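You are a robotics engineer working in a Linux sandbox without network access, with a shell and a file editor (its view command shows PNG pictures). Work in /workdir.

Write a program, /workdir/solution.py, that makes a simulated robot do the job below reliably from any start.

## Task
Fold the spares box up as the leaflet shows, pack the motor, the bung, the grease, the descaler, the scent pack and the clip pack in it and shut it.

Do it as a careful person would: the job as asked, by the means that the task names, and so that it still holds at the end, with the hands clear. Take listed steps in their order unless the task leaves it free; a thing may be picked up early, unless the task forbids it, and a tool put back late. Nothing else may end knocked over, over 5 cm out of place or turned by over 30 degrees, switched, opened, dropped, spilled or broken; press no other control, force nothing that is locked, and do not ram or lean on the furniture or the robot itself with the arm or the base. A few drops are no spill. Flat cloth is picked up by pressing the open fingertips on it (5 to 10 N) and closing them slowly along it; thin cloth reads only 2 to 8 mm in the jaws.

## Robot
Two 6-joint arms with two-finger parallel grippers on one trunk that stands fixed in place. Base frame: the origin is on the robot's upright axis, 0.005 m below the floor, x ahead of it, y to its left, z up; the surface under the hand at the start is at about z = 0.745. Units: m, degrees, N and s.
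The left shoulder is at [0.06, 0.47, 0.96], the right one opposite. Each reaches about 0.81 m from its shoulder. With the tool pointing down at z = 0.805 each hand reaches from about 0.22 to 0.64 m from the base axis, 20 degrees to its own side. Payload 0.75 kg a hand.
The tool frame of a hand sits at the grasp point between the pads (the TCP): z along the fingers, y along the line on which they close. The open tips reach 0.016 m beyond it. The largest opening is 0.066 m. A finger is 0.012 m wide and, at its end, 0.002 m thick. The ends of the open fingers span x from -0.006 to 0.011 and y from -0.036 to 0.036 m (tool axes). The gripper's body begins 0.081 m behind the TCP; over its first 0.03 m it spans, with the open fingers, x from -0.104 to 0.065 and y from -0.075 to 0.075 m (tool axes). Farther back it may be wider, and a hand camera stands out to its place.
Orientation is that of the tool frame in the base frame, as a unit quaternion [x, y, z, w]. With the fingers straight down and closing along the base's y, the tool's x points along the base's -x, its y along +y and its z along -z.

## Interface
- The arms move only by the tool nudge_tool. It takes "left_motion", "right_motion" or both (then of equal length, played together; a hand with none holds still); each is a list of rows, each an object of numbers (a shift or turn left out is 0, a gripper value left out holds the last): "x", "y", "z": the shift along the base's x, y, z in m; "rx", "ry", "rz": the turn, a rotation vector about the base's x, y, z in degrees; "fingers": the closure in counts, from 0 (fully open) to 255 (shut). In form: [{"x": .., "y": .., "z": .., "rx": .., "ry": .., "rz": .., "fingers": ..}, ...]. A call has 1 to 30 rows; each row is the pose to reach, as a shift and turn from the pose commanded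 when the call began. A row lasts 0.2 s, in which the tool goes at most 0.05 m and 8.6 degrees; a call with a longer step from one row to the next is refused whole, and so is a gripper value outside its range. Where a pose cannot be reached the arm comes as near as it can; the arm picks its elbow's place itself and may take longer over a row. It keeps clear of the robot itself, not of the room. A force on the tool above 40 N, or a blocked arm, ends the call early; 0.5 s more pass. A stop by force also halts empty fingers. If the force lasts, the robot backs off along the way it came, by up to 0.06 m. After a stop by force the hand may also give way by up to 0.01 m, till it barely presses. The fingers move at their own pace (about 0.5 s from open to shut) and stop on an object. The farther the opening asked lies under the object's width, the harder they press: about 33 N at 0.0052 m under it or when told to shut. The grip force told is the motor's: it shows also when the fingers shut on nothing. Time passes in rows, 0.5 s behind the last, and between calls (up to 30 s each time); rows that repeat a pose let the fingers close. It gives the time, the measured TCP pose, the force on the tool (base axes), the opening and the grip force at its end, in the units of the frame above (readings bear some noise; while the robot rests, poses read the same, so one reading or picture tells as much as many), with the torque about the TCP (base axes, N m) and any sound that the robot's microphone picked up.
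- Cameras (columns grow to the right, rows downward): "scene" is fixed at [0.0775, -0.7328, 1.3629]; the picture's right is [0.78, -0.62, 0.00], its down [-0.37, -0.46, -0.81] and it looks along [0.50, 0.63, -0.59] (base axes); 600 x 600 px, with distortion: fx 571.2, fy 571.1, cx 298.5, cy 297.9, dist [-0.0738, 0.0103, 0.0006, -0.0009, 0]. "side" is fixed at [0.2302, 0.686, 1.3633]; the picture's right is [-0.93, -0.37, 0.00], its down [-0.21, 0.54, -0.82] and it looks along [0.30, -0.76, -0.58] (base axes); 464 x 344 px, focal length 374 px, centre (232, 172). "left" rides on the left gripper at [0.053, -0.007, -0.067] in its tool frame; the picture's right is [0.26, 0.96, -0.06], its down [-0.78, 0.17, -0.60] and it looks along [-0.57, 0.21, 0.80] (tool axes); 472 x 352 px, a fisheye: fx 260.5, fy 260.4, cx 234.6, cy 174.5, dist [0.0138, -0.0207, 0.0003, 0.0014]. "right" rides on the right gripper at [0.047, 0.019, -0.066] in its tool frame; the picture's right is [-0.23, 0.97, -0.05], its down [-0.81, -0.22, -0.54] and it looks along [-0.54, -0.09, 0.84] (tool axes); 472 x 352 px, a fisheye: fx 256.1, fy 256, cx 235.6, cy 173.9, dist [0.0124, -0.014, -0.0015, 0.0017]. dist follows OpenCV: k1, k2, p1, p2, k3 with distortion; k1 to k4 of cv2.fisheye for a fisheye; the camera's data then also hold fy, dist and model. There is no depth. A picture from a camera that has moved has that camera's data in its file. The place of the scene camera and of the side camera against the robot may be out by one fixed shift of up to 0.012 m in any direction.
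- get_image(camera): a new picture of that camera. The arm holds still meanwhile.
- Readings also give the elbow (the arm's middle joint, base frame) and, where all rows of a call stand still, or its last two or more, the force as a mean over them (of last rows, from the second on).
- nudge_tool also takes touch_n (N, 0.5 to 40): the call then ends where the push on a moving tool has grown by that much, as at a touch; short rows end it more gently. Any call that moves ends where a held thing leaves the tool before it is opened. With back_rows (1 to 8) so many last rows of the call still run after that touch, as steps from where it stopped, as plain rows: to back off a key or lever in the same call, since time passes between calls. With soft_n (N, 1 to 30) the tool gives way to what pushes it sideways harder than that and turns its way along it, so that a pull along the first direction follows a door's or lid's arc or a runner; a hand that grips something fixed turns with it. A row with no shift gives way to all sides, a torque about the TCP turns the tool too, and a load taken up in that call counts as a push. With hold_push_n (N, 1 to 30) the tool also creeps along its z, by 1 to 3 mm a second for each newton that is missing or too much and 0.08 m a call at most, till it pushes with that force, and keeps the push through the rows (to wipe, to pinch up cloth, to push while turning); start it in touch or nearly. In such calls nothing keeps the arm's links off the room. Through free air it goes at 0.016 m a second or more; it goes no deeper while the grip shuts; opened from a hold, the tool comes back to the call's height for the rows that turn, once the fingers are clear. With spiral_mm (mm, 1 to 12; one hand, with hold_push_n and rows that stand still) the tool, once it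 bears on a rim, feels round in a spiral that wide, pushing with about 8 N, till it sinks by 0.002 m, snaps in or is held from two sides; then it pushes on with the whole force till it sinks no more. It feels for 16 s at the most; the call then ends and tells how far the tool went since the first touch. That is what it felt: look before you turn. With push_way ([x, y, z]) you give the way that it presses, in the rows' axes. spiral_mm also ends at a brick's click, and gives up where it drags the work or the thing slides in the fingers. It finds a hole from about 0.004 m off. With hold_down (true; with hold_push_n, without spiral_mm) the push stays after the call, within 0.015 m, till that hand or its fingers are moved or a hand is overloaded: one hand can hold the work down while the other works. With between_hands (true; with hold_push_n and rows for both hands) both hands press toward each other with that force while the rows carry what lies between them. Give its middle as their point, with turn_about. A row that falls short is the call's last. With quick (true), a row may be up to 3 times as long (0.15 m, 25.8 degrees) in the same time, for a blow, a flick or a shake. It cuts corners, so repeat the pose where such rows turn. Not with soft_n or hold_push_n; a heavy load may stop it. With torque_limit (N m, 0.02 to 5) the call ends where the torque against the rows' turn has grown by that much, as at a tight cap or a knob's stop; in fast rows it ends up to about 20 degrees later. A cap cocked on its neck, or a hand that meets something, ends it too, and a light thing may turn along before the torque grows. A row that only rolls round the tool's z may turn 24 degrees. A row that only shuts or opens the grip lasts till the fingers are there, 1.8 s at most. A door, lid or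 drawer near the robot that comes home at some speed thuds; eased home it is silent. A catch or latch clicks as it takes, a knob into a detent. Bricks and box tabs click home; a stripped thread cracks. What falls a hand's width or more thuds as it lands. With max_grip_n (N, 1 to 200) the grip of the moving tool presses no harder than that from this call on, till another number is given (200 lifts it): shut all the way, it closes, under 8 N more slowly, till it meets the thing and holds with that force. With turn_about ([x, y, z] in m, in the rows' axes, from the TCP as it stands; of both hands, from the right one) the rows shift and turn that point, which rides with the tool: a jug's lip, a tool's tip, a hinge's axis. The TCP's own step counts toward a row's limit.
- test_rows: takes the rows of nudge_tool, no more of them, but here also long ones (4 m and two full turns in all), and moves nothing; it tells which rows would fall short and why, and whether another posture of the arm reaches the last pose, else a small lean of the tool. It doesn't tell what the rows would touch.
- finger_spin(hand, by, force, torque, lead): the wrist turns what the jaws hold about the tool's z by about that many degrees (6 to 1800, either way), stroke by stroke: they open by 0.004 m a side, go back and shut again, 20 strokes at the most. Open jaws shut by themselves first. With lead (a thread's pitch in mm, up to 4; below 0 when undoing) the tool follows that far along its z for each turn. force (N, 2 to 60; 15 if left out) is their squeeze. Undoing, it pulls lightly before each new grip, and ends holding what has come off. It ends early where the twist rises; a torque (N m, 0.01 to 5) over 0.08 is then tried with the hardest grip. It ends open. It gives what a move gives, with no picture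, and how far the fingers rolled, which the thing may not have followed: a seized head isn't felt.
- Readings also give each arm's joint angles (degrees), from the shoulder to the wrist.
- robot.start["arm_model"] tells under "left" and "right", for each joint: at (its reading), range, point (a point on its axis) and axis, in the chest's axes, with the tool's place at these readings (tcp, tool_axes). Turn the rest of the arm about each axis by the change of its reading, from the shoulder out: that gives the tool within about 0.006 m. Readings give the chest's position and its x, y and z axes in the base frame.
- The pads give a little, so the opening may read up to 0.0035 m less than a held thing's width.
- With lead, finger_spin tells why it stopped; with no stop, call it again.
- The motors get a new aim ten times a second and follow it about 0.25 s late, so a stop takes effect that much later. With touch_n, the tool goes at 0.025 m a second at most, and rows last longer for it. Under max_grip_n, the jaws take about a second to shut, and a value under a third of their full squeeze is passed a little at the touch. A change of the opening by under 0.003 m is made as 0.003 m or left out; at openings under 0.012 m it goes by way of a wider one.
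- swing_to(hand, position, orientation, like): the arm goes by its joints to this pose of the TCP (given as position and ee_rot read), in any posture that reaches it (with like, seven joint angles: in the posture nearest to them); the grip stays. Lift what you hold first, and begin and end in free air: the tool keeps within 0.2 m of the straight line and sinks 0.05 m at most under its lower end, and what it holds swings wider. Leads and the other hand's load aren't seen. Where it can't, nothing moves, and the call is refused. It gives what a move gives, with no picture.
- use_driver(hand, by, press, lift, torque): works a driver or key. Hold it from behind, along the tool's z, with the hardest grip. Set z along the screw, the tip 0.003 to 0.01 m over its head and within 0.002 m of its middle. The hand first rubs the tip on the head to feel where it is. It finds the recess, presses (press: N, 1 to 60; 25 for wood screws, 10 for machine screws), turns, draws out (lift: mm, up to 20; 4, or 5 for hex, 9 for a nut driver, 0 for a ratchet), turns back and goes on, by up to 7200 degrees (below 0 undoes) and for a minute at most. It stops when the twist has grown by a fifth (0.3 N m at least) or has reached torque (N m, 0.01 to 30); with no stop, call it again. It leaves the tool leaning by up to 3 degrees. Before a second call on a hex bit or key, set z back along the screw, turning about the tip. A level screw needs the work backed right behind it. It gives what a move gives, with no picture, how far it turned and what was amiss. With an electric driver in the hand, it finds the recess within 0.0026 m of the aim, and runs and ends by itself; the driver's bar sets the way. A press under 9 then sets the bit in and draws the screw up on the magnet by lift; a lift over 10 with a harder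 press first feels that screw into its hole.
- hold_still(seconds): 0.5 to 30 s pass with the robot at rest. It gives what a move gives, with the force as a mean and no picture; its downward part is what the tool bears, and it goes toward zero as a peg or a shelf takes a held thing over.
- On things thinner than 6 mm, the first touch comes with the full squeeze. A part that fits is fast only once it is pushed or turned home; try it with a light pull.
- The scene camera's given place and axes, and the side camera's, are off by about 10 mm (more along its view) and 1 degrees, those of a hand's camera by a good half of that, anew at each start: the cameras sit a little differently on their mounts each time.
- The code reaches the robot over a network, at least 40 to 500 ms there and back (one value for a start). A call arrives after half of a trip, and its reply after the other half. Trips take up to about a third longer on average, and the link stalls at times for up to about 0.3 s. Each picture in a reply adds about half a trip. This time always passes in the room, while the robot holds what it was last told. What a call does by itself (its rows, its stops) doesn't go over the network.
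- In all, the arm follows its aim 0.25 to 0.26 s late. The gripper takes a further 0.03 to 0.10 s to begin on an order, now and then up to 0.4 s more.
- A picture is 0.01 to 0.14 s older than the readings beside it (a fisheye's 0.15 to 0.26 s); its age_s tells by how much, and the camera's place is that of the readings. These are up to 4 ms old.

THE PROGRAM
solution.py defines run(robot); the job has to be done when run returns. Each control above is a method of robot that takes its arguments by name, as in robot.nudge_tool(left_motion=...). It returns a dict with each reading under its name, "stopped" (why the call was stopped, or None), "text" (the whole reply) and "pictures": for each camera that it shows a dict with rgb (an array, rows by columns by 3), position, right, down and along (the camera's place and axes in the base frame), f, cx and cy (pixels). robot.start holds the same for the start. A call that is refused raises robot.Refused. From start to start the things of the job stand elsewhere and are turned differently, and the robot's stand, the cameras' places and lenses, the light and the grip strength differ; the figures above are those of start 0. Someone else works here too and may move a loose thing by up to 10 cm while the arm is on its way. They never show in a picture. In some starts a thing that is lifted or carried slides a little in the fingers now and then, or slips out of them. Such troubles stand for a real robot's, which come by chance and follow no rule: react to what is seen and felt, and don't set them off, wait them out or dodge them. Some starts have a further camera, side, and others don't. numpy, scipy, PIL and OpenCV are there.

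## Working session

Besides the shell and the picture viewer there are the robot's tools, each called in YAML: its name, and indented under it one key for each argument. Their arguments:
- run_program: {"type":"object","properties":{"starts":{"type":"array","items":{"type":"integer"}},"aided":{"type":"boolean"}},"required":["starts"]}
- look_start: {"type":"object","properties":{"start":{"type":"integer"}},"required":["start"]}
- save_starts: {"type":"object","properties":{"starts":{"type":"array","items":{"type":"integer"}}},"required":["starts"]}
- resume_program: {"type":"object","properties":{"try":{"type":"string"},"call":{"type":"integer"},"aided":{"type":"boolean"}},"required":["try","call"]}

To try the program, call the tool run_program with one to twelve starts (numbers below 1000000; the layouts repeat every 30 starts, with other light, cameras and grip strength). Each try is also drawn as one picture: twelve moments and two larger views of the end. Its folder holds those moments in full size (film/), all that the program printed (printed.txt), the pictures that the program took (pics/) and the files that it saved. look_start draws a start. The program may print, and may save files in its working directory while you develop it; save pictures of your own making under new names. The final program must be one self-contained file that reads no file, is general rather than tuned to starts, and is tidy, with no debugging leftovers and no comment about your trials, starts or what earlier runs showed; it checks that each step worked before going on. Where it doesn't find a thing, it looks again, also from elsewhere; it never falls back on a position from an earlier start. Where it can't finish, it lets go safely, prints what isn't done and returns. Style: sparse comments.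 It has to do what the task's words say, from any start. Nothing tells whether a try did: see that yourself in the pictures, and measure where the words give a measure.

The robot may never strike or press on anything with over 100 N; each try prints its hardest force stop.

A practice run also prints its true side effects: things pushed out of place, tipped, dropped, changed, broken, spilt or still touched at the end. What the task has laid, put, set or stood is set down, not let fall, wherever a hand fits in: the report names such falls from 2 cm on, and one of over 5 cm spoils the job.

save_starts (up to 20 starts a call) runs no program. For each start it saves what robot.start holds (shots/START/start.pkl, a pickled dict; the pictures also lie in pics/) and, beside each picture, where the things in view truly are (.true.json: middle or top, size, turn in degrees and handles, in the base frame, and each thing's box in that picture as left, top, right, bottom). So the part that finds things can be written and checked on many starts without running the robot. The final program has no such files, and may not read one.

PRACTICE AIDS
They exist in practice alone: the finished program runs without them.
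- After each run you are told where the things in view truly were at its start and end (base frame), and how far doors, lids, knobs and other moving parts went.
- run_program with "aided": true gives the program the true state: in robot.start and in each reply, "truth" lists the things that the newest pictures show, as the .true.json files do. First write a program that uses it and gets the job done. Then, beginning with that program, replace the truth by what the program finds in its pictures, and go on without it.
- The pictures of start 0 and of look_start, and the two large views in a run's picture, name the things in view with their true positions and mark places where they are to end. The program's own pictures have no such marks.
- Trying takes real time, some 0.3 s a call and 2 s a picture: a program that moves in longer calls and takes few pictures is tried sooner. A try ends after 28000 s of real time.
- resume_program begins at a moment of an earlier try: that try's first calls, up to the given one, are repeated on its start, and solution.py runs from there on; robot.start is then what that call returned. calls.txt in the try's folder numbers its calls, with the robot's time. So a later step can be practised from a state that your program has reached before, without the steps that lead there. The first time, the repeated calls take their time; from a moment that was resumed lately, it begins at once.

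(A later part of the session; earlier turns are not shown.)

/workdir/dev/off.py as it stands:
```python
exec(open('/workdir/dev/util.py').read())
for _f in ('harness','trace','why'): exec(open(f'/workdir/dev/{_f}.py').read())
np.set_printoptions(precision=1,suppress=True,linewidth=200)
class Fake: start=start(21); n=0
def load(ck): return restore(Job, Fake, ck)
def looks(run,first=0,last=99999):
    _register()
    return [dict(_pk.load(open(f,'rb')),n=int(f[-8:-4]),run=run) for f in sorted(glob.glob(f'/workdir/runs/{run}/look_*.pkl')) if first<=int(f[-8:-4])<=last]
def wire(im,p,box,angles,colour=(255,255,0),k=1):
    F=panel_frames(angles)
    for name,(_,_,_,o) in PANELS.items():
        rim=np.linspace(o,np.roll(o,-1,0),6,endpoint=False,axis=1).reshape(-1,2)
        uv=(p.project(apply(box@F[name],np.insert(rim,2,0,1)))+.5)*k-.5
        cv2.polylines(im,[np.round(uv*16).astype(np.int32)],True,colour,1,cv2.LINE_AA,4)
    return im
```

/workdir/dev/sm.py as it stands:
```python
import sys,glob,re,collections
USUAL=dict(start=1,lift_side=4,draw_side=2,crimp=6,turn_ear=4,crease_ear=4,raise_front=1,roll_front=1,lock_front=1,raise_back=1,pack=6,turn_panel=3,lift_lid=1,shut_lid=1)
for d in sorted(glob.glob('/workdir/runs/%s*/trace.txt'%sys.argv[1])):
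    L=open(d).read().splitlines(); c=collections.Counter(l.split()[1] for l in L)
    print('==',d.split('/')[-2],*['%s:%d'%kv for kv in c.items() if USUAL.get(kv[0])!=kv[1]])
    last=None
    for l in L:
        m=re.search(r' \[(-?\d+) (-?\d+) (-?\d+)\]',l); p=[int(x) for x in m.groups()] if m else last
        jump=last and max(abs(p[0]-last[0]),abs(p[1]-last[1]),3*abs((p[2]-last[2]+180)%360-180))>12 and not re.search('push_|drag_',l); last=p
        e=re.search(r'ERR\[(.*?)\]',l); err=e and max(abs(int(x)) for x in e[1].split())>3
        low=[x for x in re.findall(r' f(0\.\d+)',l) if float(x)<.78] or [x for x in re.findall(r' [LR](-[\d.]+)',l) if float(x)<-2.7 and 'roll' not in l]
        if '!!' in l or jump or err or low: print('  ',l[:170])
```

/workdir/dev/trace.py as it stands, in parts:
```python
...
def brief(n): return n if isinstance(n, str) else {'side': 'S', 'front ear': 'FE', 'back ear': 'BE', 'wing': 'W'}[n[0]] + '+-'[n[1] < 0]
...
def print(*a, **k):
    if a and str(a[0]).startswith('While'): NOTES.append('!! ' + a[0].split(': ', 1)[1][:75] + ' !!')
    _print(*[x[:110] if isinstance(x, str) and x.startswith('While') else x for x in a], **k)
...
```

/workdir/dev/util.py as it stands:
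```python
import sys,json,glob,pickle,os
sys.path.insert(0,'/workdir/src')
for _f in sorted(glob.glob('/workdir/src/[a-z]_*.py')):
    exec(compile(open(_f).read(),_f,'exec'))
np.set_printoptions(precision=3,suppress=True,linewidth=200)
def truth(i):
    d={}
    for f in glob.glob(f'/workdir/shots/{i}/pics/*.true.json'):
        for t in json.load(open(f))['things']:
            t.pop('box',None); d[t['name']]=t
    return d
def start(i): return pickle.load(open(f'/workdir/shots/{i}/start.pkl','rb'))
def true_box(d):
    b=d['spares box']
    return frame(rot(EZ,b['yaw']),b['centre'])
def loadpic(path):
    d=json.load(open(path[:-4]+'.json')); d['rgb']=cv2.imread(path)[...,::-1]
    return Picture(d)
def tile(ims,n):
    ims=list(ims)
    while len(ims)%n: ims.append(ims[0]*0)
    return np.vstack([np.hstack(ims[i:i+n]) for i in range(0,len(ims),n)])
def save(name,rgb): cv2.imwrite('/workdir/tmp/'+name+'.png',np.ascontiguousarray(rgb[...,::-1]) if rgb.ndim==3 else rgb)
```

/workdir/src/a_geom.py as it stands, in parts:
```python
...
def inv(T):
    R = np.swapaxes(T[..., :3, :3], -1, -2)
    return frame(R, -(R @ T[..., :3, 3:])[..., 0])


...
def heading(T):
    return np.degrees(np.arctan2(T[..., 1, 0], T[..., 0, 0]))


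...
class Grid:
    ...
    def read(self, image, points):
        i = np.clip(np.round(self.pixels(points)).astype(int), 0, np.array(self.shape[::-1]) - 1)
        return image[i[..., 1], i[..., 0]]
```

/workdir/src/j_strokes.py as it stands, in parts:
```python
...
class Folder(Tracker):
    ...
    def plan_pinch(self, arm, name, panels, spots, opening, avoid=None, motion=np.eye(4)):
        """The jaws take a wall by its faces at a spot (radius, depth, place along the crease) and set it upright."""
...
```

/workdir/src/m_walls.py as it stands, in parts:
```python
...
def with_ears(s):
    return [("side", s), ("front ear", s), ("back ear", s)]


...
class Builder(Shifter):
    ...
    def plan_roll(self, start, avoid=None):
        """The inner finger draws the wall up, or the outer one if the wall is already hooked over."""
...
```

run_program:
  starts: [44,45,48,49,50,51]

```text
start 44: the program ran to its end; ended at 1614 s after 596 calls; force stops 0; side effects: none; picture: runs/070_start44/film.png
truly, at the start (base frame, m): spares box middle [0.401, -0.017, 0.736], turned -6.0 degrees; motor middle [0.439, -0.236, 0.75], turned -29.0 degrees; spares box inside top [0.401, -0.015, 0.737], turned -6.0 degrees; bung middle [0.459, 0.408, 0.745], turned -113.0 degrees; grease middle [0.351, -0.279, 0.745], turned 91.0 degrees; descaler middle [0.306, 0.408, 0.745], turned 24.0 degrees; scent pack middle [0.583, -0.282, 0.747], turned 133.0 degrees; clip pack middle [0.627, 0.394, 0.743], turned -153.0 degrees; spares box left lid wing middle [0.316, 0.206, 0.736], turned to 0.0 degrees (shut 90.0, open 0.0); spares box lid middle [0.422, 0.192, 0.736], turned to 0.0 degrees (shut 90.0, open 0.0); spares box lid flap middle [0.432, 0.289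, 0.736], turned to 0.0 degrees (shut 90.0, open 0.0); spares box back wall middle [0.412, 0.09, 0.736], turned to -0.0 degrees (shut 90.0, open 0.0); spares box left back ear middle [0.295, 0.101, 0.736], turned to 0.0 degrees (shut 90.0, open 0.0); spares box right lid wing middle [0.528, 0.184, 0.736], turned to 0.0 degrees (shut 90.0, open 0.0); spares box right back ear middle [0.528, 0.078, 0.736], turned to 0.0 degrees (shut 90.0, open 0.0); spares box left front ear middle [0.273, -0.112, 0.736], turned to 0.0 degrees (shut 90.0, open 0.0)
truly, at the end (base frame, m): spares box middle [0.404, -0.021, 0.736], turned -1.0 degrees; motor middle [0.403, 0.018, 0.753], turned -114.0 degrees; spares box inside top [0.404, -0.019, 0.737], turned -1.0 degrees; bung middle [0.459, 0.011, 0.748], turned 156.0 degrees; grease middle [0.347, 0.008, 0.748], turned 45.0 degrees; descaler middle [0.407, -0.051, 0.748], turned 88.0 degrees; scent pack middle [0.454, -0.049, 0.75], turned -91.0 degrees; clip pack middle [0.354, -0.051, 0.746], turned 89.0 degrees; spares box wall top middle [0.403, -0.099, 0.787], turned to 85.3 degrees (shut 90.0, open 0.0); spares box left front ear middle [0.34, -0.098, 0.762], turned to 89.6 degrees (shut 90.0, open 0.0); spares box front wall middle [0.403, -0.103, 0.762], turned to 89.5 degrees (shut 90.0, open 0.0); spares box inner wall middle [0.403, -0.095, 0.762], turned to 93.9 degrees (shut 90.0, open 0.0); spares box lid flap middle [0.403, -0.091, 0.766], turned to 87.2 degrees (shut 90.0, open 0.0); spares box right front ear middle [0.465, -0.1, 0.762], turned to 89.6 degrees (shut 90.0, open 0.0); spares box left back ear middle [0.342, 0.059, 0.762], turned to 89.4 degrees (shut 90.0, open 0.0); spares box back wall middle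 [0.405, 0.062, 0.762], turned to 87.5 degrees (shut 90.0, open 0.0)
truly, parts that move: spares box left lid wing turns from 90 (shut) to 0 (open) degrees: 0 at the start, 0 to 163.5 on the way, 92.7 at the end; spares box lid turns from 90 (shut) to 0 (open) degrees: 0 at the start, -2.1 to 92.7 on the way, 92.5 at the end; spares box lid flap turns from 90 (shut) to 0 (open) degrees: 0 at the start, 0 to 134 on the way, 87.2 at the end; spares box back wall turns from 90 (shut) to 0 (open) degrees: -0 at the start, -0 to 90.5 on the way, 87.5 at the end; spares box left back ear turns from 90 (shut) to 0 (open) degrees: 0 at the start, -27.9 to 163.7 on the way, 89.4 at the end; spares box right lid wing turns from 90 (shut) to 0 (open) degrees: 0 at the start, -0.2 to 162.5 on the way, 94.9 at the end; spares box right back ear turns from 90 (shut) to 0 (open) degrees: 0 at the start, -15.8 to 164.2 on the way, 89.4 at the end; spares box left front ear turns from 90 (shut) to 0 (open) degrees: 0 at the start, -27.9 to 153.7 on the way, 89.6 at the end
DONE
end call 596 sim 1613.7
real time 2077

start 45: the program ran to its end; ended at 1329 s after 424 calls; force stops 0; side effects: none; picture: runs/070_start45/film.png
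truly, at the start (base frame, m): spares box middle [0.409, 0.004, 0.735], turned -25.0 degrees; motor middle [0.589, -0.252, 0.748], turned -157.0 degrees; spares box inside top [0.41, 0.006, 0.736], turned -25.0 degrees; bung middle [0.483, -0.326, 0.744], turned -107.0 degrees; grease middle [0.654, 0.224, 0.745], turned -37.0 degrees; descaler middle [0.447, 0.388, 0.744], turned 99.0 degrees; scent pack middle [0.515, 0.473, 0.746], turned -172.0 degrees; clip pack middle [0.318, -0.458, 0.742], turned 29.0 degrees; spares box left back ear middle [0.349, 0.151, 0.735], turned to 0.0 degrees (shut 90.0, open 0.0); spares box back wall middle [0.455, 0.101, 0.735], turned to -0.0 degrees (shut 90.0, open 0.0); spares box left lid wing middle [0.404, 0.242, 0.735], turned to 0.0 degrees (shut 90.0, open 0.0); spares box lid middle [0.499, 0.193, 0.735], turned to 0.0 degrees (shut 90.0, open 0.0); spares box left side middle [0.303, 0.054, 0.735], turned to 0.0 degrees (shut 90.0, open 0.0); spares box inner wall middle [0.339, -0.145, 0.735], turned to -0.0 degrees (shut 90.0, open 0.0); spares box wall top middle [0.351, -0.119, 0.735], turned to -0.0 degrees (shut 90.0, open 0.0); spares box right back ear middle [0.561, 0.05, 0.735], turned to 0.0 degrees (shut 90.0, open 0.0)
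truly, at the end (base frame, m): spares box middle [0.411, 0.006, 0.735], turned -3.0 degrees; motor middle [0.589, -0.252, 0.748], turned -157.0 degrees; spares box inside top [0.412, 0.007, 0.736], turned -3.0 degrees; bung middle [0.483, -0.326, 0.744], turned -107.0 degrees; grease middle [0.654, 0.224, 0.745], turned -37.0 degrees; descaler middle [0.479, 0.581, 0.744], turned 15.0 degrees; scent pack middle [0.438, 0.519, 0.746], turned -173.0 degrees; clip pack middle [0.318, -0.458, 0.742], turned 29.0 degrees; spares box lid flap middle [0.426, 0.312, 0.735], turned to 0.0 degrees (shut 90.0, open 0.0); spares box left lid wing middle [0.315, 0.223, 0.735], turned to 0.1 degrees (shut 90.0, open 0.0); spares box inner wall middle [0.405, -0.138, 0.79], turned to 1.4 degrees (shut 90.0, open 0.0); spares box lid middle [0.421, 0.215, 0.735], turned to -0.0 degrees (shut 90.0, open 0.0); spares box wall top middle [0.406, -0.117, 0.771], turned to 1.4 degrees (shut 90.0, open 0.0); spares box right lid wing middle [0.528, 0.213, 0.735], turned to 0.0 degrees (shut 90.0, open 0.0); spares box left back ear middle [0.35, 0.086, 0.763], turned to 91.8 degrees (shut 90.0, open 0.0); spares box front wall middle [0.407, -0.095, 0.752], turned to 40.9 degrees (shut 90.0, open 0.0)
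truly, parts that move: spares box left back ear turns from 90 (shut) to 0 (open) degrees: 0 at the start, -24.3 to 164.3 on the way, 91.8 at the end; spares box back wall turns from 90 (shut) to 0 (open) degrees: -0 at the start, -0 to 0.5 on the way, 0 at the end; spares box left lid wing turns from 90 (shut) to 0 (open) degrees: 0 at the start, 0 to 0.1 on the way, 0.1 at the end; spares box lid turns from 90 (shut) to 0 (open) degrees: 0 at the start, -0.1 to 0 on the way, -0 at the end; spares box left side turns from 90 (shut) to 0 (open) degrees: 0 at the start, 0 to 145.1 on the way, 84.3 at the end; spares box inner wall turns from 90 (shut) to 0 (open) degrees: -0 at the start, -0 to 5.4 on the way, 1.4 at the end; spares box wall top turns from 90 (shut) to 0 (open) degrees: -0 at the start, -0 to 6.6 on the way, 1.4 at the end; spares box right back ear turns from 90 (shut) to 0 (open) degrees: 0 at the start, -13.9 to 164 on the way, 91 at the end
While rolling the front wall over: there is no room for the hand
While rolling the front wall over: there is no room for the hand
While rolling the front wall over: there is no room for the hand
While rolling the front wall over: there is no room for the hand
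While rolling the front wall over: there is no room for the hand
While rolling the front wall over: there is no room for the hand
While rolling the front wall over: there is no room for the hand
While rolling the front wall over: there is no room for the hand
While rolling the front wall over: there is no room for the hand
While rolling the front wall over: there is no room for the hand
While rolling the front wall over: there is no room for the hand
While rolling the front wall over: there is no room for the hand
While rolling the front wall over: there is no room for the hand
While rolling the front wall over: there is no room for the hand
NOT DONE
end call 424 sim 1329.0
real time 1591

start 48: the program ran to its end; ended at 1711 s after 651 calls; force stops 0; side effects: none; picture: runs/070_start48/film.png
truly, at the start (base frame, m): spares box middle [0.441, -0.017, 0.741], turned 20.0 degrees; motor middle [0.632, 0.287, 0.755], turned 75.0 degrees; spares box inside top [0.44, -0.015, 0.742], turned 20.0 degrees; bung middle [0.366, -0.313, 0.75], turned 79.0 degrees; grease middle [0.292, -0.258, 0.751], turned 152.0 degrees; descaler middle [0.466, -0.32, 0.75], turned -159.0 degrees; scent pack middle [0.588, 0.232, 0.753], turned 146.0 degrees; clip pack middle [0.531, 0.356, 0.748], turned -155.0 degrees; spares box lid middle [0.368, 0.179, 0.741], turned to -0.0 degrees (shut 90.0, open 0.0); spares box lid flap middle [0.334, 0.271, 0.741], turned to 0.0 degrees (shut 90.0, open 0.0); spares box right lid wing middle [0.467, 0.219, 0.741], turned to 0.0 degrees (shut 90.0, open 0.0); spares box back wall middle [0.403, 0.084, 0.741], turned to -0.0 degrees (shut 90.0, open 0.0); spares box left front ear middle [0.368, -0.158, 0.741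], turned to -0.0 degrees (shut 90.0, open 0.0); spares box left lid wing middle [0.267, 0.145, 0.741], turned to 0.0 degrees (shut 90.0, open 0.0); spares box right back ear middle [0.513, 0.124, 0.741], turned to 0.0 degrees (shut 90.0, open 0.0); spares box wall top middle [0.488, -0.145, 0.741], turned to -0.0 degrees (shut 90.0, open 0.0)
truly, at the end (base frame, m): spares box middle [0.391, 0.002, 0.741], turned 0.0 degrees; motor middle [0.389, 0.044, 0.758], turned 60.0 degrees; spares box inside top [0.391, 0.003, 0.742], turned 0.0 degrees; bung middle [0.446, 0.039, 0.753], turned -146.0 degrees; grease middle [0.336, 0.033, 0.754], turned -52.0 degrees; descaler middle [0.395, -0.027, 0.753], turned 86.0 degrees; scent pack middle [0.447, -0.026, 0.756], turned 90.0 degrees; clip pack middle [0.34, -0.025, 0.751], turned 90.0 degrees; spares box wall top middle [0.391, -0.077, 0.792], turned to 89.5 degrees (shut 90.0, open 0.0); spares box back wall middle [0.391, 0.084, 0.767], turned to 87.6 degrees (shut 90.0, open 0.0); spares box left back ear middle [0.328, 0.08, 0.767], turned to 89.9 degrees (shut 90.0, open 0.0); spares box front wall middle [0.391, -0.08, 0.767], turned to 89.4 degrees (shut 90.0, open 0.0); spares box left front ear middle [0.329, -0.077, 0.767], turned to 89.6 degrees (shut 90.0, open 0.0); spares box inner wall middle [0.391, -0.073, 0.767], turned to 89.7 degrees (shut 90.0, open 0.0); spares box lid flap middle [0.391, -0.069, 0.771], turned to 87.1 degrees (shut 90.0, open 0.0); spares box right back ear middle [0.454, 0.08, 0.767], turned to 89.9 degrees (shut 90.0, open 0.0)
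truly, parts that move: spares box lid turns from 90 (shut) to 0 (open) degrees: -0 at the start, -1.4 to 92.7 on the way, 92.6 at the end; spares box lid flap turns from 90 (shut) to 0 (open) degrees: 0 at the start, 0 to 133.6 on the way, 87.1 at the end; spares box right lid wing turns from 90 (shut) to 0 (open) degrees: 0 at the start, 0 to 161.5 on the way, 91.7 at the end; spares box back wall turns from 90 (shut) to 0 (open) degrees: -0 at the start, -0 to 90.6 on the way, 87.6 at the end; spares box left front ear turns from 90 (shut) to 0 (open) degrees: -0 at the start, -27 to 153.9 on the way, 89.6 at the end; spares box left lid wing turns from 90 (shut) to 0 (open) degrees: 0 at the start, 0 to 156.7 on the way, 89.2 at the end; spares box right back ear turns from 90 (shut) to 0 (open) degrees: 0 at the start, -12.7 to 165.8 on the way, 89.9 at the end; spares box wall top turns from 90 (shut) to 0 (open) degrees: -0 at the start, -0 to 97.9 on the way, 89.5 at the end
While packing the bung: the bung is not where it was
DONE
end call 651 sim 1710.7
real time 2188

start 49: the program ran to its end; ended at 1754 s after 669 calls; force stops 0; side effects: none; picture: runs/070_start49/film.png
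truly, at the start (base frame, m): spares box middle [0.371, -0.072, 0.743], turned -9.0 degrees; motor middle [0.529, -0.314, 0.757], turned 163.0 degrees; spares box inside top [0.372, -0.07, 0.745], turned -9.0 degrees; bung middle [0.34, 0.4, 0.753], turned 88.0 degrees; grease middle [0.457, -0.361, 0.754], turned -32.0 degrees; descaler middle [0.476, 0.403, 0.752], turned 28.0 degrees; scent pack middle [0.296, -0.384, 0.756], turned -167.0 degrees; clip pack middle [0.684, 0.281, 0.75], turned 32.0 degrees; spares box front wall middle [0.354, -0.178, 0.743], turned to -0.0 degrees (shut 90.0, open 0.0); spares box wall top middle [0.349, -0.206, 0.743], turned to -0.0 degrees (shut 90.0, open 0.0); spares box inner wall middle [0.344, -0.234, 0.743], turned to -0.0 degrees (shut 90.0, open 0.0); spares box left lid wing middle [0.301, 0.155, 0.743], turned to 0.0 degrees (shut 90.0, open 0.0); spares box right front ear middle [0.469, -0.197, 0.743], turned to -0.0 degrees (shut 90.0, open 0.0); spares box lid middle [0.406, 0.134, 0.743], turned to 0.0 degrees (shut 90.0, open 0.0); spares box left back ear middle [0.273, 0.052, 0.743], turned to 0.0 degrees (shut 90.0, open 0.0); spares box right side middle [0.487, -0.091, 0.743], turned to 0.0 degrees (shut 90.0, open 0.0)
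truly, at the end (base frame, m): spares box middle [0.413, -0.017, 0.743], turned 4.0 degrees; motor middle [0.413, 0.021, 0.76], turned -45.0 degrees; spares box inside top [0.413, -0.015, 0.745], turned 4.0 degrees; bung middle [0.465, 0.02, 0.756], turned -128.0 degrees; grease middle [0.357, 0.007, 0.757], turned -13.0 degrees; descaler middle [0.421, -0.045, 0.755], turned 92.0 degrees; scent pack middle [0.466, -0.044, 0.759], turned 94.0 degrees; clip pack middle [0.368, -0.045, 0.753], turned 94.0 degrees; spares box wall top middle [0.419, -0.095, 0.795], turned to 86.1 degrees (shut 90.0, open 0.0); spares box left front ear middle [0.356, -0.099, 0.769], turned to 89.6 degrees (shut 90.0, open 0.0); spares box front wall middle [0.419, -0.098, 0.769], turned to 89.4 degrees (shut 90.0, open 0.0); spares box inner wall middle [0.418, -0.091, 0.77], turned to 93.1 degrees (shut 90.0, open 0.0); spares box lid flap middle [0.418, -0.087, 0.771], turned to 86.7 degrees (shut 90.0, open 0.0); spares box back wall middle [0.407, 0.066, 0.769], turned to 87.6 degrees (shut 90.0, open 0.0); spares box left back ear middle [0.345, 0.057, 0.769], turned to 90.1 degrees (shut 90.0, open 0.0); spares box right back ear middle [0.471, 0.066, 0.769], turned to 90.0 degrees (shut 90.0, open 0.0)
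truly, parts that move: spares box front wall turns from 90 (shut) to 0 (open) degrees: -0 at the start, -2.4 to 90.6 on the way, 89.4 at the end; spares box wall top turns from 90 (shut) to 0 (open) degrees: -0 at the start, -0 to 97.5 on the way, 86.1 at the end; spares box inner wall turns from 90 (shut) to 0 (open) degrees: -0 at the start, -0 to 108.5 on the way, 93.1 at the end; spares box left lid wing turns from 90 (shut) to 0 (open) degrees: 0 at the start, 0 to 163.1 on the way, 90.4 at the end; spares box right front ear turns from 90 (shut) to 0 (open) degrees: -0 at the start, -15.4 to 153 on the way, 89.6 at the end; spares box lid turns from 90 (shut) to 0 (open) degrees: 0 at the start, -2 to 93.1 on the way, 93.1 at the end; spares box left back ear turns from 90 (shut) to 0 (open) degrees: 0 at the start, -26.7 to 164.2 on the way, 90.1 at the end; spares box right side turns from 90 (shut) to 0 (open) degrees: 0 at the start, 0 to 141.2 on the way, 89 at the end
DONE
end call 669 sim 1754.1
real time 2234

start 50: the program ran to its end; ended at 1697 s after 656 calls; force stops 0; side effects: none; picture: runs/070_start50/film.png
truly, at the start (base frame, m): spares box middle [0.4, -0.055, 0.744], turned 14.0 degrees; motor middle [0.709, 0.379, 0.758], turned -32.0 degrees; spares box inside top [0.4, -0.053, 0.746], turned 14.0 degrees; bung middle [0.594, -0.28, 0.754], turned 32.0 degrees; grease middle [0.309, -0.322, 0.755], turned 139.0 degrees; descaler middle [0.545, 0.246, 0.754], turned -72.0 degrees; scent pack middle [0.562, 0.419, 0.755], turned -151.0 degrees; clip pack middle [0.747, -0.381, 0.752], turned 0.0 degrees; spares box lid middle [0.348, 0.148, 0.744], turned to -0.0 degrees (shut 90.0, open 0.0); spares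 box left lid wing middle [0.244, 0.124, 0.744], turned to 0.0 degrees (shut 90.0, open 0.0); spares box back wall middle [0.373, 0.049, 0.744], turned to -0.0 degrees (shut 90.0, open 0.0); spares box lid flap middle [0.323, 0.242, 0.744], turned to 0.0 degrees (shut 90.0, open 0.0); spares box right lid wing middle [0.45, 0.177, 0.744], turned to 0.0 degrees (shut 90.0, open 0.0); spares box left back ear middle [0.26, 0.019, 0.744], turned to 0.0 degrees (shut 90.0, open 0.0); spares box right back ear middle [0.487, 0.078, 0.744], turned to 0.0 degrees (shut 90.0, open 0.0); spares box left side middle [0.287, -0.084, 0.744], turned to 0.0 degrees (shut 90.0, open 0.0)
truly, at the end (base frame, m): spares box middle [0.407, -0.007, 0.744], turned 1.0 degrees; motor middle [0.41, 0.036, 0.761], turned -136.0 degrees; spares box inside top [0.407, -0.005, 0.746], turned 1.0 degrees; bung middle [0.462, 0.028, 0.757], turned 93.0 degrees; grease middle [0.353, 0.025, 0.758], turned 5.0 degrees; descaler middle [0.411, -0.033, 0.757], turned -87.0 degrees; scent pack middle [0.46, -0.033, 0.758], turned 92.0 degrees; clip pack middle [0.358, -0.034, 0.755], turned 91.0 degrees; spares box wall top middle [0.408, -0.085, 0.796], turned to 81.0 degrees (shut 90.0, open 0.0); spares box left front ear middle [0.346, -0.086, 0.77], turned to 89.6 degrees (shut 90.0, open 0.0); spares box front wall middle [0.408, -0.089, 0.77], turned to 89.5 degrees (shut 90.0, open 0.0); spares box inner wall middle [0.408, -0.082, 0.771], turned to 98.1 degrees (shut 90.0, open 0.0); spares box lid flap middle [0.408, -0.077, 0.777], turned to 88.0 degrees (shut 90.0, open 0.0); spares box left back ear middle [0.344, 0.071, 0.77], turned to 89.4 degrees (shut 90.0, open 0.0); spares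 box back wall middle [0.407, 0.076, 0.77], turned to 87.5 degrees (shut 90.0, open 0.0); spares box right front ear middle [0.47, -0.085, 0.77], turned to 89.6 degrees (shut 90.0, open 0.0)
truly, parts that move: spares box lid turns from 90 (shut) to 0 (open) degrees: -0 at the start, -2 to 92.5 on the way, 91.5 at the end; spares box left lid wing turns from 90 (shut) to 0 (open) degrees: 0 at the start, 0 to 163.8 on the way, 93.9 at the end; spares box back wall turns from 90 (shut) to 0 (open) degrees: -0 at the start, -0.2 to 90.6 on the way, 87.5 at the end; spares box lid flap turns from 90 (shut) to 0 (open) degrees: 0 at the start, 0 to 133.5 on the way, 88 at the end; spares box right lid wing turns from 90 (shut) to 0 (open) degrees: 0 at the start, -0.6 to 160.3 on the way, 91 at the end; spares box left back ear turns from 90 (shut) to 0 (open) degrees: 0 at the start, -26.7 to 164.9 on the way, 89.4 at the end; spares box right back ear turns from 90 (shut) to 0 (open) degrees: 0 at the start, -14 to 164.8 on the way, 89.5 at the end; spares box left side turns from 90 (shut) to 0 (open) degrees: 0 at the start, 0 to 146 on the way, 89.5 at the end
DONE
end call 656 sim 1697.2
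real time 2189

start 51: the program ran to its end; ended at 1712 s after 648 calls; force stops 0; side effects: none; picture: runs/070_start51/film.png
truly, at the start (base frame, m): spares box middle [0.398, 0.012, 0.747], turned -2.0 degrees; motor middle [0.555, 0.48, 0.76], turned 17.0 degrees; spares box inside top [0.398, 0.013, 0.748], turned -2.0 degrees; bung middle [0.4, 0.423, 0.756], turned 64.0 degrees; grease middle [0.532, -0.231, 0.756], turned 166.0 degrees; descaler middle [0.581, 0.314, 0.757], turned 69.0 degrees; scent pack middle [0.711, -0.207, 0.758], turned 161.0 degrees; clip pack middle [0.424, -0.312, 0.754], turned -153.0 degrees; spares box lid middle [0.405, 0.221, 0.747], turned to 0.0 degrees (shut 90.0, open 0.0); spares box back wall middle [0.402, 0.119, 0.747], turned to -0.0 degrees (shut 90.0, open 0.0); spares box left lid wing middle [0.299, 0.228, 0.747], turned to 0.0 degrees (shut 90.0, open 0.0); spares box left back ear middle [0.285, 0.123, 0.747], turned to 0.0 degrees (shut 90.0, open 0.0); spares box lid flap middle [0.409, 0.318, 0.747], turned to 0.0 degrees (shut 90.0, open 0.0); spares box right lid wing middle [0.512, 0.22, 0.747], turned to 0.0 degrees (shut 90.0, open 0.0); spares box right back ear middle [0.518, 0.114, 0.747], turned to 0.0 degrees (shut 90.0, open 0.0); spares box left front ear middle [0.277, -0.091, 0.747], turned to -0.0 degrees (shut 90.0, open 0.0)
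truly, at the end (base frame, m): spares box middle [0.397, -0.012, 0.747], turned -3.0 degrees; motor middle [0.398, 0.032, 0.763], turned -60.0 degrees; spares box inside top [0.397, -0.01, 0.748], turned -3.0 degrees; bung middle [0.456, 0.02, 0.759], turned -179.0 degrees; grease middle [0.34, 0.019, 0.759], turned 157.0 degrees; descaler middle [0.4, -0.032, 0.76], turned -91.0 degrees; scent pack middle [0.445, -0.045, 0.761], turned -93.0 degrees; clip pack middle [0.345, -0.042, 0.757], turned -93.0 degrees; spares box wall top middle [0.393, -0.09, 0.798], turned to 85.7 degrees (shut 90.0, open 0.0); spares box front wall middle [0.393, -0.093, 0.772], turned to 89.5 degrees (shut 90.0, open 0.0); spares box left front ear middle [0.33, -0.087, 0.773], turned to 89.6 degrees (shut 90.0, open 0.0); spares box lid flap middle [0.393, -0.082, 0.78], turned to 88.1 degrees (shut 90.0, open 0.0); spares box inner wall middle [0.393, -0.086, 0.773], turned to 93.5 degrees (shut 90.0, open 0.0); spares box right front ear middle [0.455, -0.093, 0.773], turned to 89.6 degrees (shut 90.0, open 0.0); spares box left back ear middle [0.337, 0.07, 0.773], turned to 89.8 degrees (shut 90.0, open 0.0); spares box back wall middle [0.401, 0.071, 0.772], turned to 87.5 degrees (shut 90.0, open 0.0)
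truly, parts that move: spares box lid turns from 90 (shut) to 0 (open) degrees: 0 at the start, -1.9 to 92.3 on the way, 91.5 at the end; spares box back wall turns from 90 (shut) to 0 (open) degrees: -0 at the start, -0.2 to 90.6 on the way, 87.5 at the end; spares box left lid wing turns from 90 (shut) to 0 (open) degrees: 0 at the start, -0.6 to 160.8 on the way, 90.4 at the end; spares box left back ear turns from 90 (shut) to 0 (open) degrees: 0 at the start, -25.5 to 164.9 on the way, 89.8 at the end; spares box lid flap turns from 90 (shut) to 0 (open) degrees: 0 at the start, 0 to 134.2 on the way, 88.1 at the end; spares box right lid wing turns from 90 (shut) to 0 (open) degrees: 0 at the start, 0 to 161 on the way, 91.4 at the end; spares box right back ear turns from 90 (shut) to 0 (open) degrees: 0 at the start, -18.1 to 165.1 on the way, 89.7 at the end; spares box left front ear turns from 90 (shut) to 0 (open) degrees: -0 at the start, -25.4 to 154.2 on the way, 89.6 at the end
While packing the bung: the bung is not where it was
DONE
end call 648 sim 1711.5
real time 2136
```

```bash
cd /workdir; python3 dev/sm.py 070 | cut -c1-220 | head -70; grep -n "roll_front" runs/070_start45/trace.txt | head -3
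```

```text
== 070_start44 set_aside:1 push_blank:1 crimp:7
== 070_start45 set_aside:1 push_blank:3 crimp:4 roll_front:14 recover:14
   #349 roll_front  !! there is no room for the hand !! [412 4 -3] S-=85
   #358 roll_front  !! there is no room for the hand !! [412 4 -3]
   #363 roll_front  !! there is no room for the hand !! [412 4 -3]
   #368 roll_front  !! there is no room for the hand !! [412 5 -3]
   #373 roll_front  !! there is no room for the hand !! [412 4 -3]
   #378 roll_front  !! there is no room for the hand !! [412 4 -3]
   #383 roll_front  !! there is no room for the hand !! [413 4 -3]
   #388 roll_front  !! there is no room for the hand !! [413 4 -3]
   #393 roll_front  !! there is no room for the hand !! [413 4 -3]
   #398 roll_front  !! there is no room for the hand !! [413 5 -3]
   #403 roll_front  !! there is no room for the hand !! [413 4 -3]
   #408 roll_front  !! there is no room for the hand !! [412 4 -3]
   #413 roll_front  !! there is no room for the hand !! [413 4 -3]
   #418 roll_front  !! there is no room for the hand !! [413 5 -3]
== 070_start48 set_aside:3 push_blank:3 pack:7 recover:1
   #473 pack bung R-0.4 !! the bung is not where it was !! [394 13 1]
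   #564 turn_panel W+ 125 L-1.0 f0.72 [392 12 1] W+=56
   #575 turn_panel W- 125 L-2.7 f0.77 [392 14 1] W-=48 BE+=94
   #585 turn_panel flap 135 L-0.2 f0.77 [393 13 1] back=19 lid=-3 flap=70
== 070_start49 set_aside:2 push_blank:3 lift_side:5 pack:7
   #579 turn_panel W+ 125 L-1.2 f0.77 [401 -12 -3] BE-=94 W+=57
   #590 turn_panel W- 125 L-1.4 f0.76 [402 -10 -3] front=88 back=30 W-=59
   #642 shut_lid  L-0.3 [415 -24 3] back=86 lid=95 flap=88
== 070_start50 set_aside:1 push_blank:5 pack:7
   #566 turn_panel W+ 125 L-1.1 f0.77 [405 2 -2] W+=56
   #577 turn_panel W- 125 L-1.4 f0.74 [407 2 -1] W-=52
   #587 turn_panel flap 135 L-0.2 f0.75 [407 1 -1] back=16 flap=68
== 070_start51 set_aside:2 push_blank:1 drag_box:1 pack:8 recover:1
   #439 pack bung L-0.1 !! the bung is not where it was !! [400 -5 -2]
25:#349 roll_front  !! there is no room for the hand !! [412 4 -3] S-=85
27:#358 roll_front  !! there is no room for the hand !! [412 4 -3]
29:#363 roll_front  !! there is no room for the hand !! [412 4 -3]
```

```bash
cd /workdir && cat > tmp/q1.py <<'E'
exec(open('/workdir/dev/off.py').read())
why()
for ck in ['070_start45/ck_358.pkl']:
    j=load(ck); print(ck, {brief(k):round(v) for k,v in j.scene.angles.items()}, j.scene.box[:3,3]*1000, {k:(v[0][:3,3]*1000,heading(v[0])) for k,v in j.scene.blocks.items()})
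    print(j.aft.errors*1000)
    side=('side',-j.near)
    roll=j.plan_roll(46)
    spots = [(40, 0, -side[1] * y) for y in (0, 20, 35)]
    s=j.plan_pinch(j.aft, side, with_ears(side[1]), spots, 0.04, roll.balls)
    if s: print(s.score, (inv(j.scene.box)@s.poses[1])[:3]*[1,1,1,1000])
E
OMP_NUM_THREADS=1 python3 tmp/q1.py; grep -h "roll_front" runs/070_start{44,48,49,50,51}/trace.txt; sed -n 10,24p runs/070_start45/trace.txt
```

```text
070_start45/ck_358.pkl {'bottom': 0, 'front': 40, 'rim': 0, 'inner': 4, 'back': 0, 'lid': 0, 'flap': 0, 'S-': 85, 'FE-': 85, 'BE-': 90, 'W-': 0, 'S+': 75, 'FE+': 85, 'BE+': 89, 'W+': 0} [412.2   4.5 734. ] {'leaflet': (array([715. ,  52. , 732.4]), np.float64(-15.999999999999996))}
[ 0.  -0.4 -1.3  1.2  1.4 -0.7 -2.9 -0.5 -1.7 -3.5  6.8  3.7  0.5 -7.7  4.7 -6.5 -5.2]
  why (np.int64(1), np.float64(-0.1765376619490483)) merit 0.0 posture [1.9 1.8 1.8 2.  2.1 2.  1.7 1.4 1.  1. ] [48. 51. 65.  0. 63. 54.]
  why (None, -inf) merit -6.1 posture [ 0.3 -0.   0.5] [-29.  67.  51. -64.  63.  88.]
#326 roll_front  L-7.1 R-0.2 [409 -5 -2] front=89 rim=80 inner=102 S+=90
#383 roll_front  L-1.1 R-0.2 [393 14 1] front=89 rim=80 inner=105 S+=88 FE+=89
#375 roll_front  L-7.0 R-0.2 [403 -13 -3] front=91 rim=80 inner=105 FE-=88 BE-=90 S+=88
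#380 roll_front  L-4.0 R-0.2 [408 4 -1] front=89 rim=80 inner=99 S+=89
#355 roll_front  L-2.6 R-0.2 [397 -1 -1] front=86 rim=80 inner=105 FE-=88 S+=88
#176 draw_side S- L-1.0 R-0.0 [403 3 -2] S-=58
#194 crimp S- 156 L-0.6 [413 3 -3] S-=76
#206 crimp S- 156 L-0.9 [416 3 -3] S-=85 FE-=-3 BE-=-7
#216 draw_side S+ L-0.8 R-0.9 [418 2 -3] S+=57
#231 crimp S+ 156 L-2.3 [414 1 -3] S+=76
#245 crimp S+ 156 L-1.4 [411 3 -3] S+=82 FE+=-1
#254 turn_ear FE+ L-0.8 R-0.1 [411 2 -3] S+=79 FE+=53
#266 crease_ear FE+ 154 R-0.4 [410 2 -3] S+=75 FE+=87
#276 turn_ear FE- R-0.1 [410 2 -3] FE-=54
#281 crease_ear FE- 154 R-0.2 [411 2 -3] S-=80 FE-=86
#290 turn_ear BE+ R-0.9 L-0.1 [412 5 -3] S+=78 BE+=54
#306 crease_ear BE+ 164 L-1.3 [412 4 -3] S+=74 BE+=90
#314 turn_ear BE- L-0.1 [412 5 -3] BE-=53
#320 crease_ear BE- 164 L-0.3 [412 4 -3] BE-=92
#331 raise_front  L-0.5 R-0.7 [412 4 -3] front=42 S-=89
```

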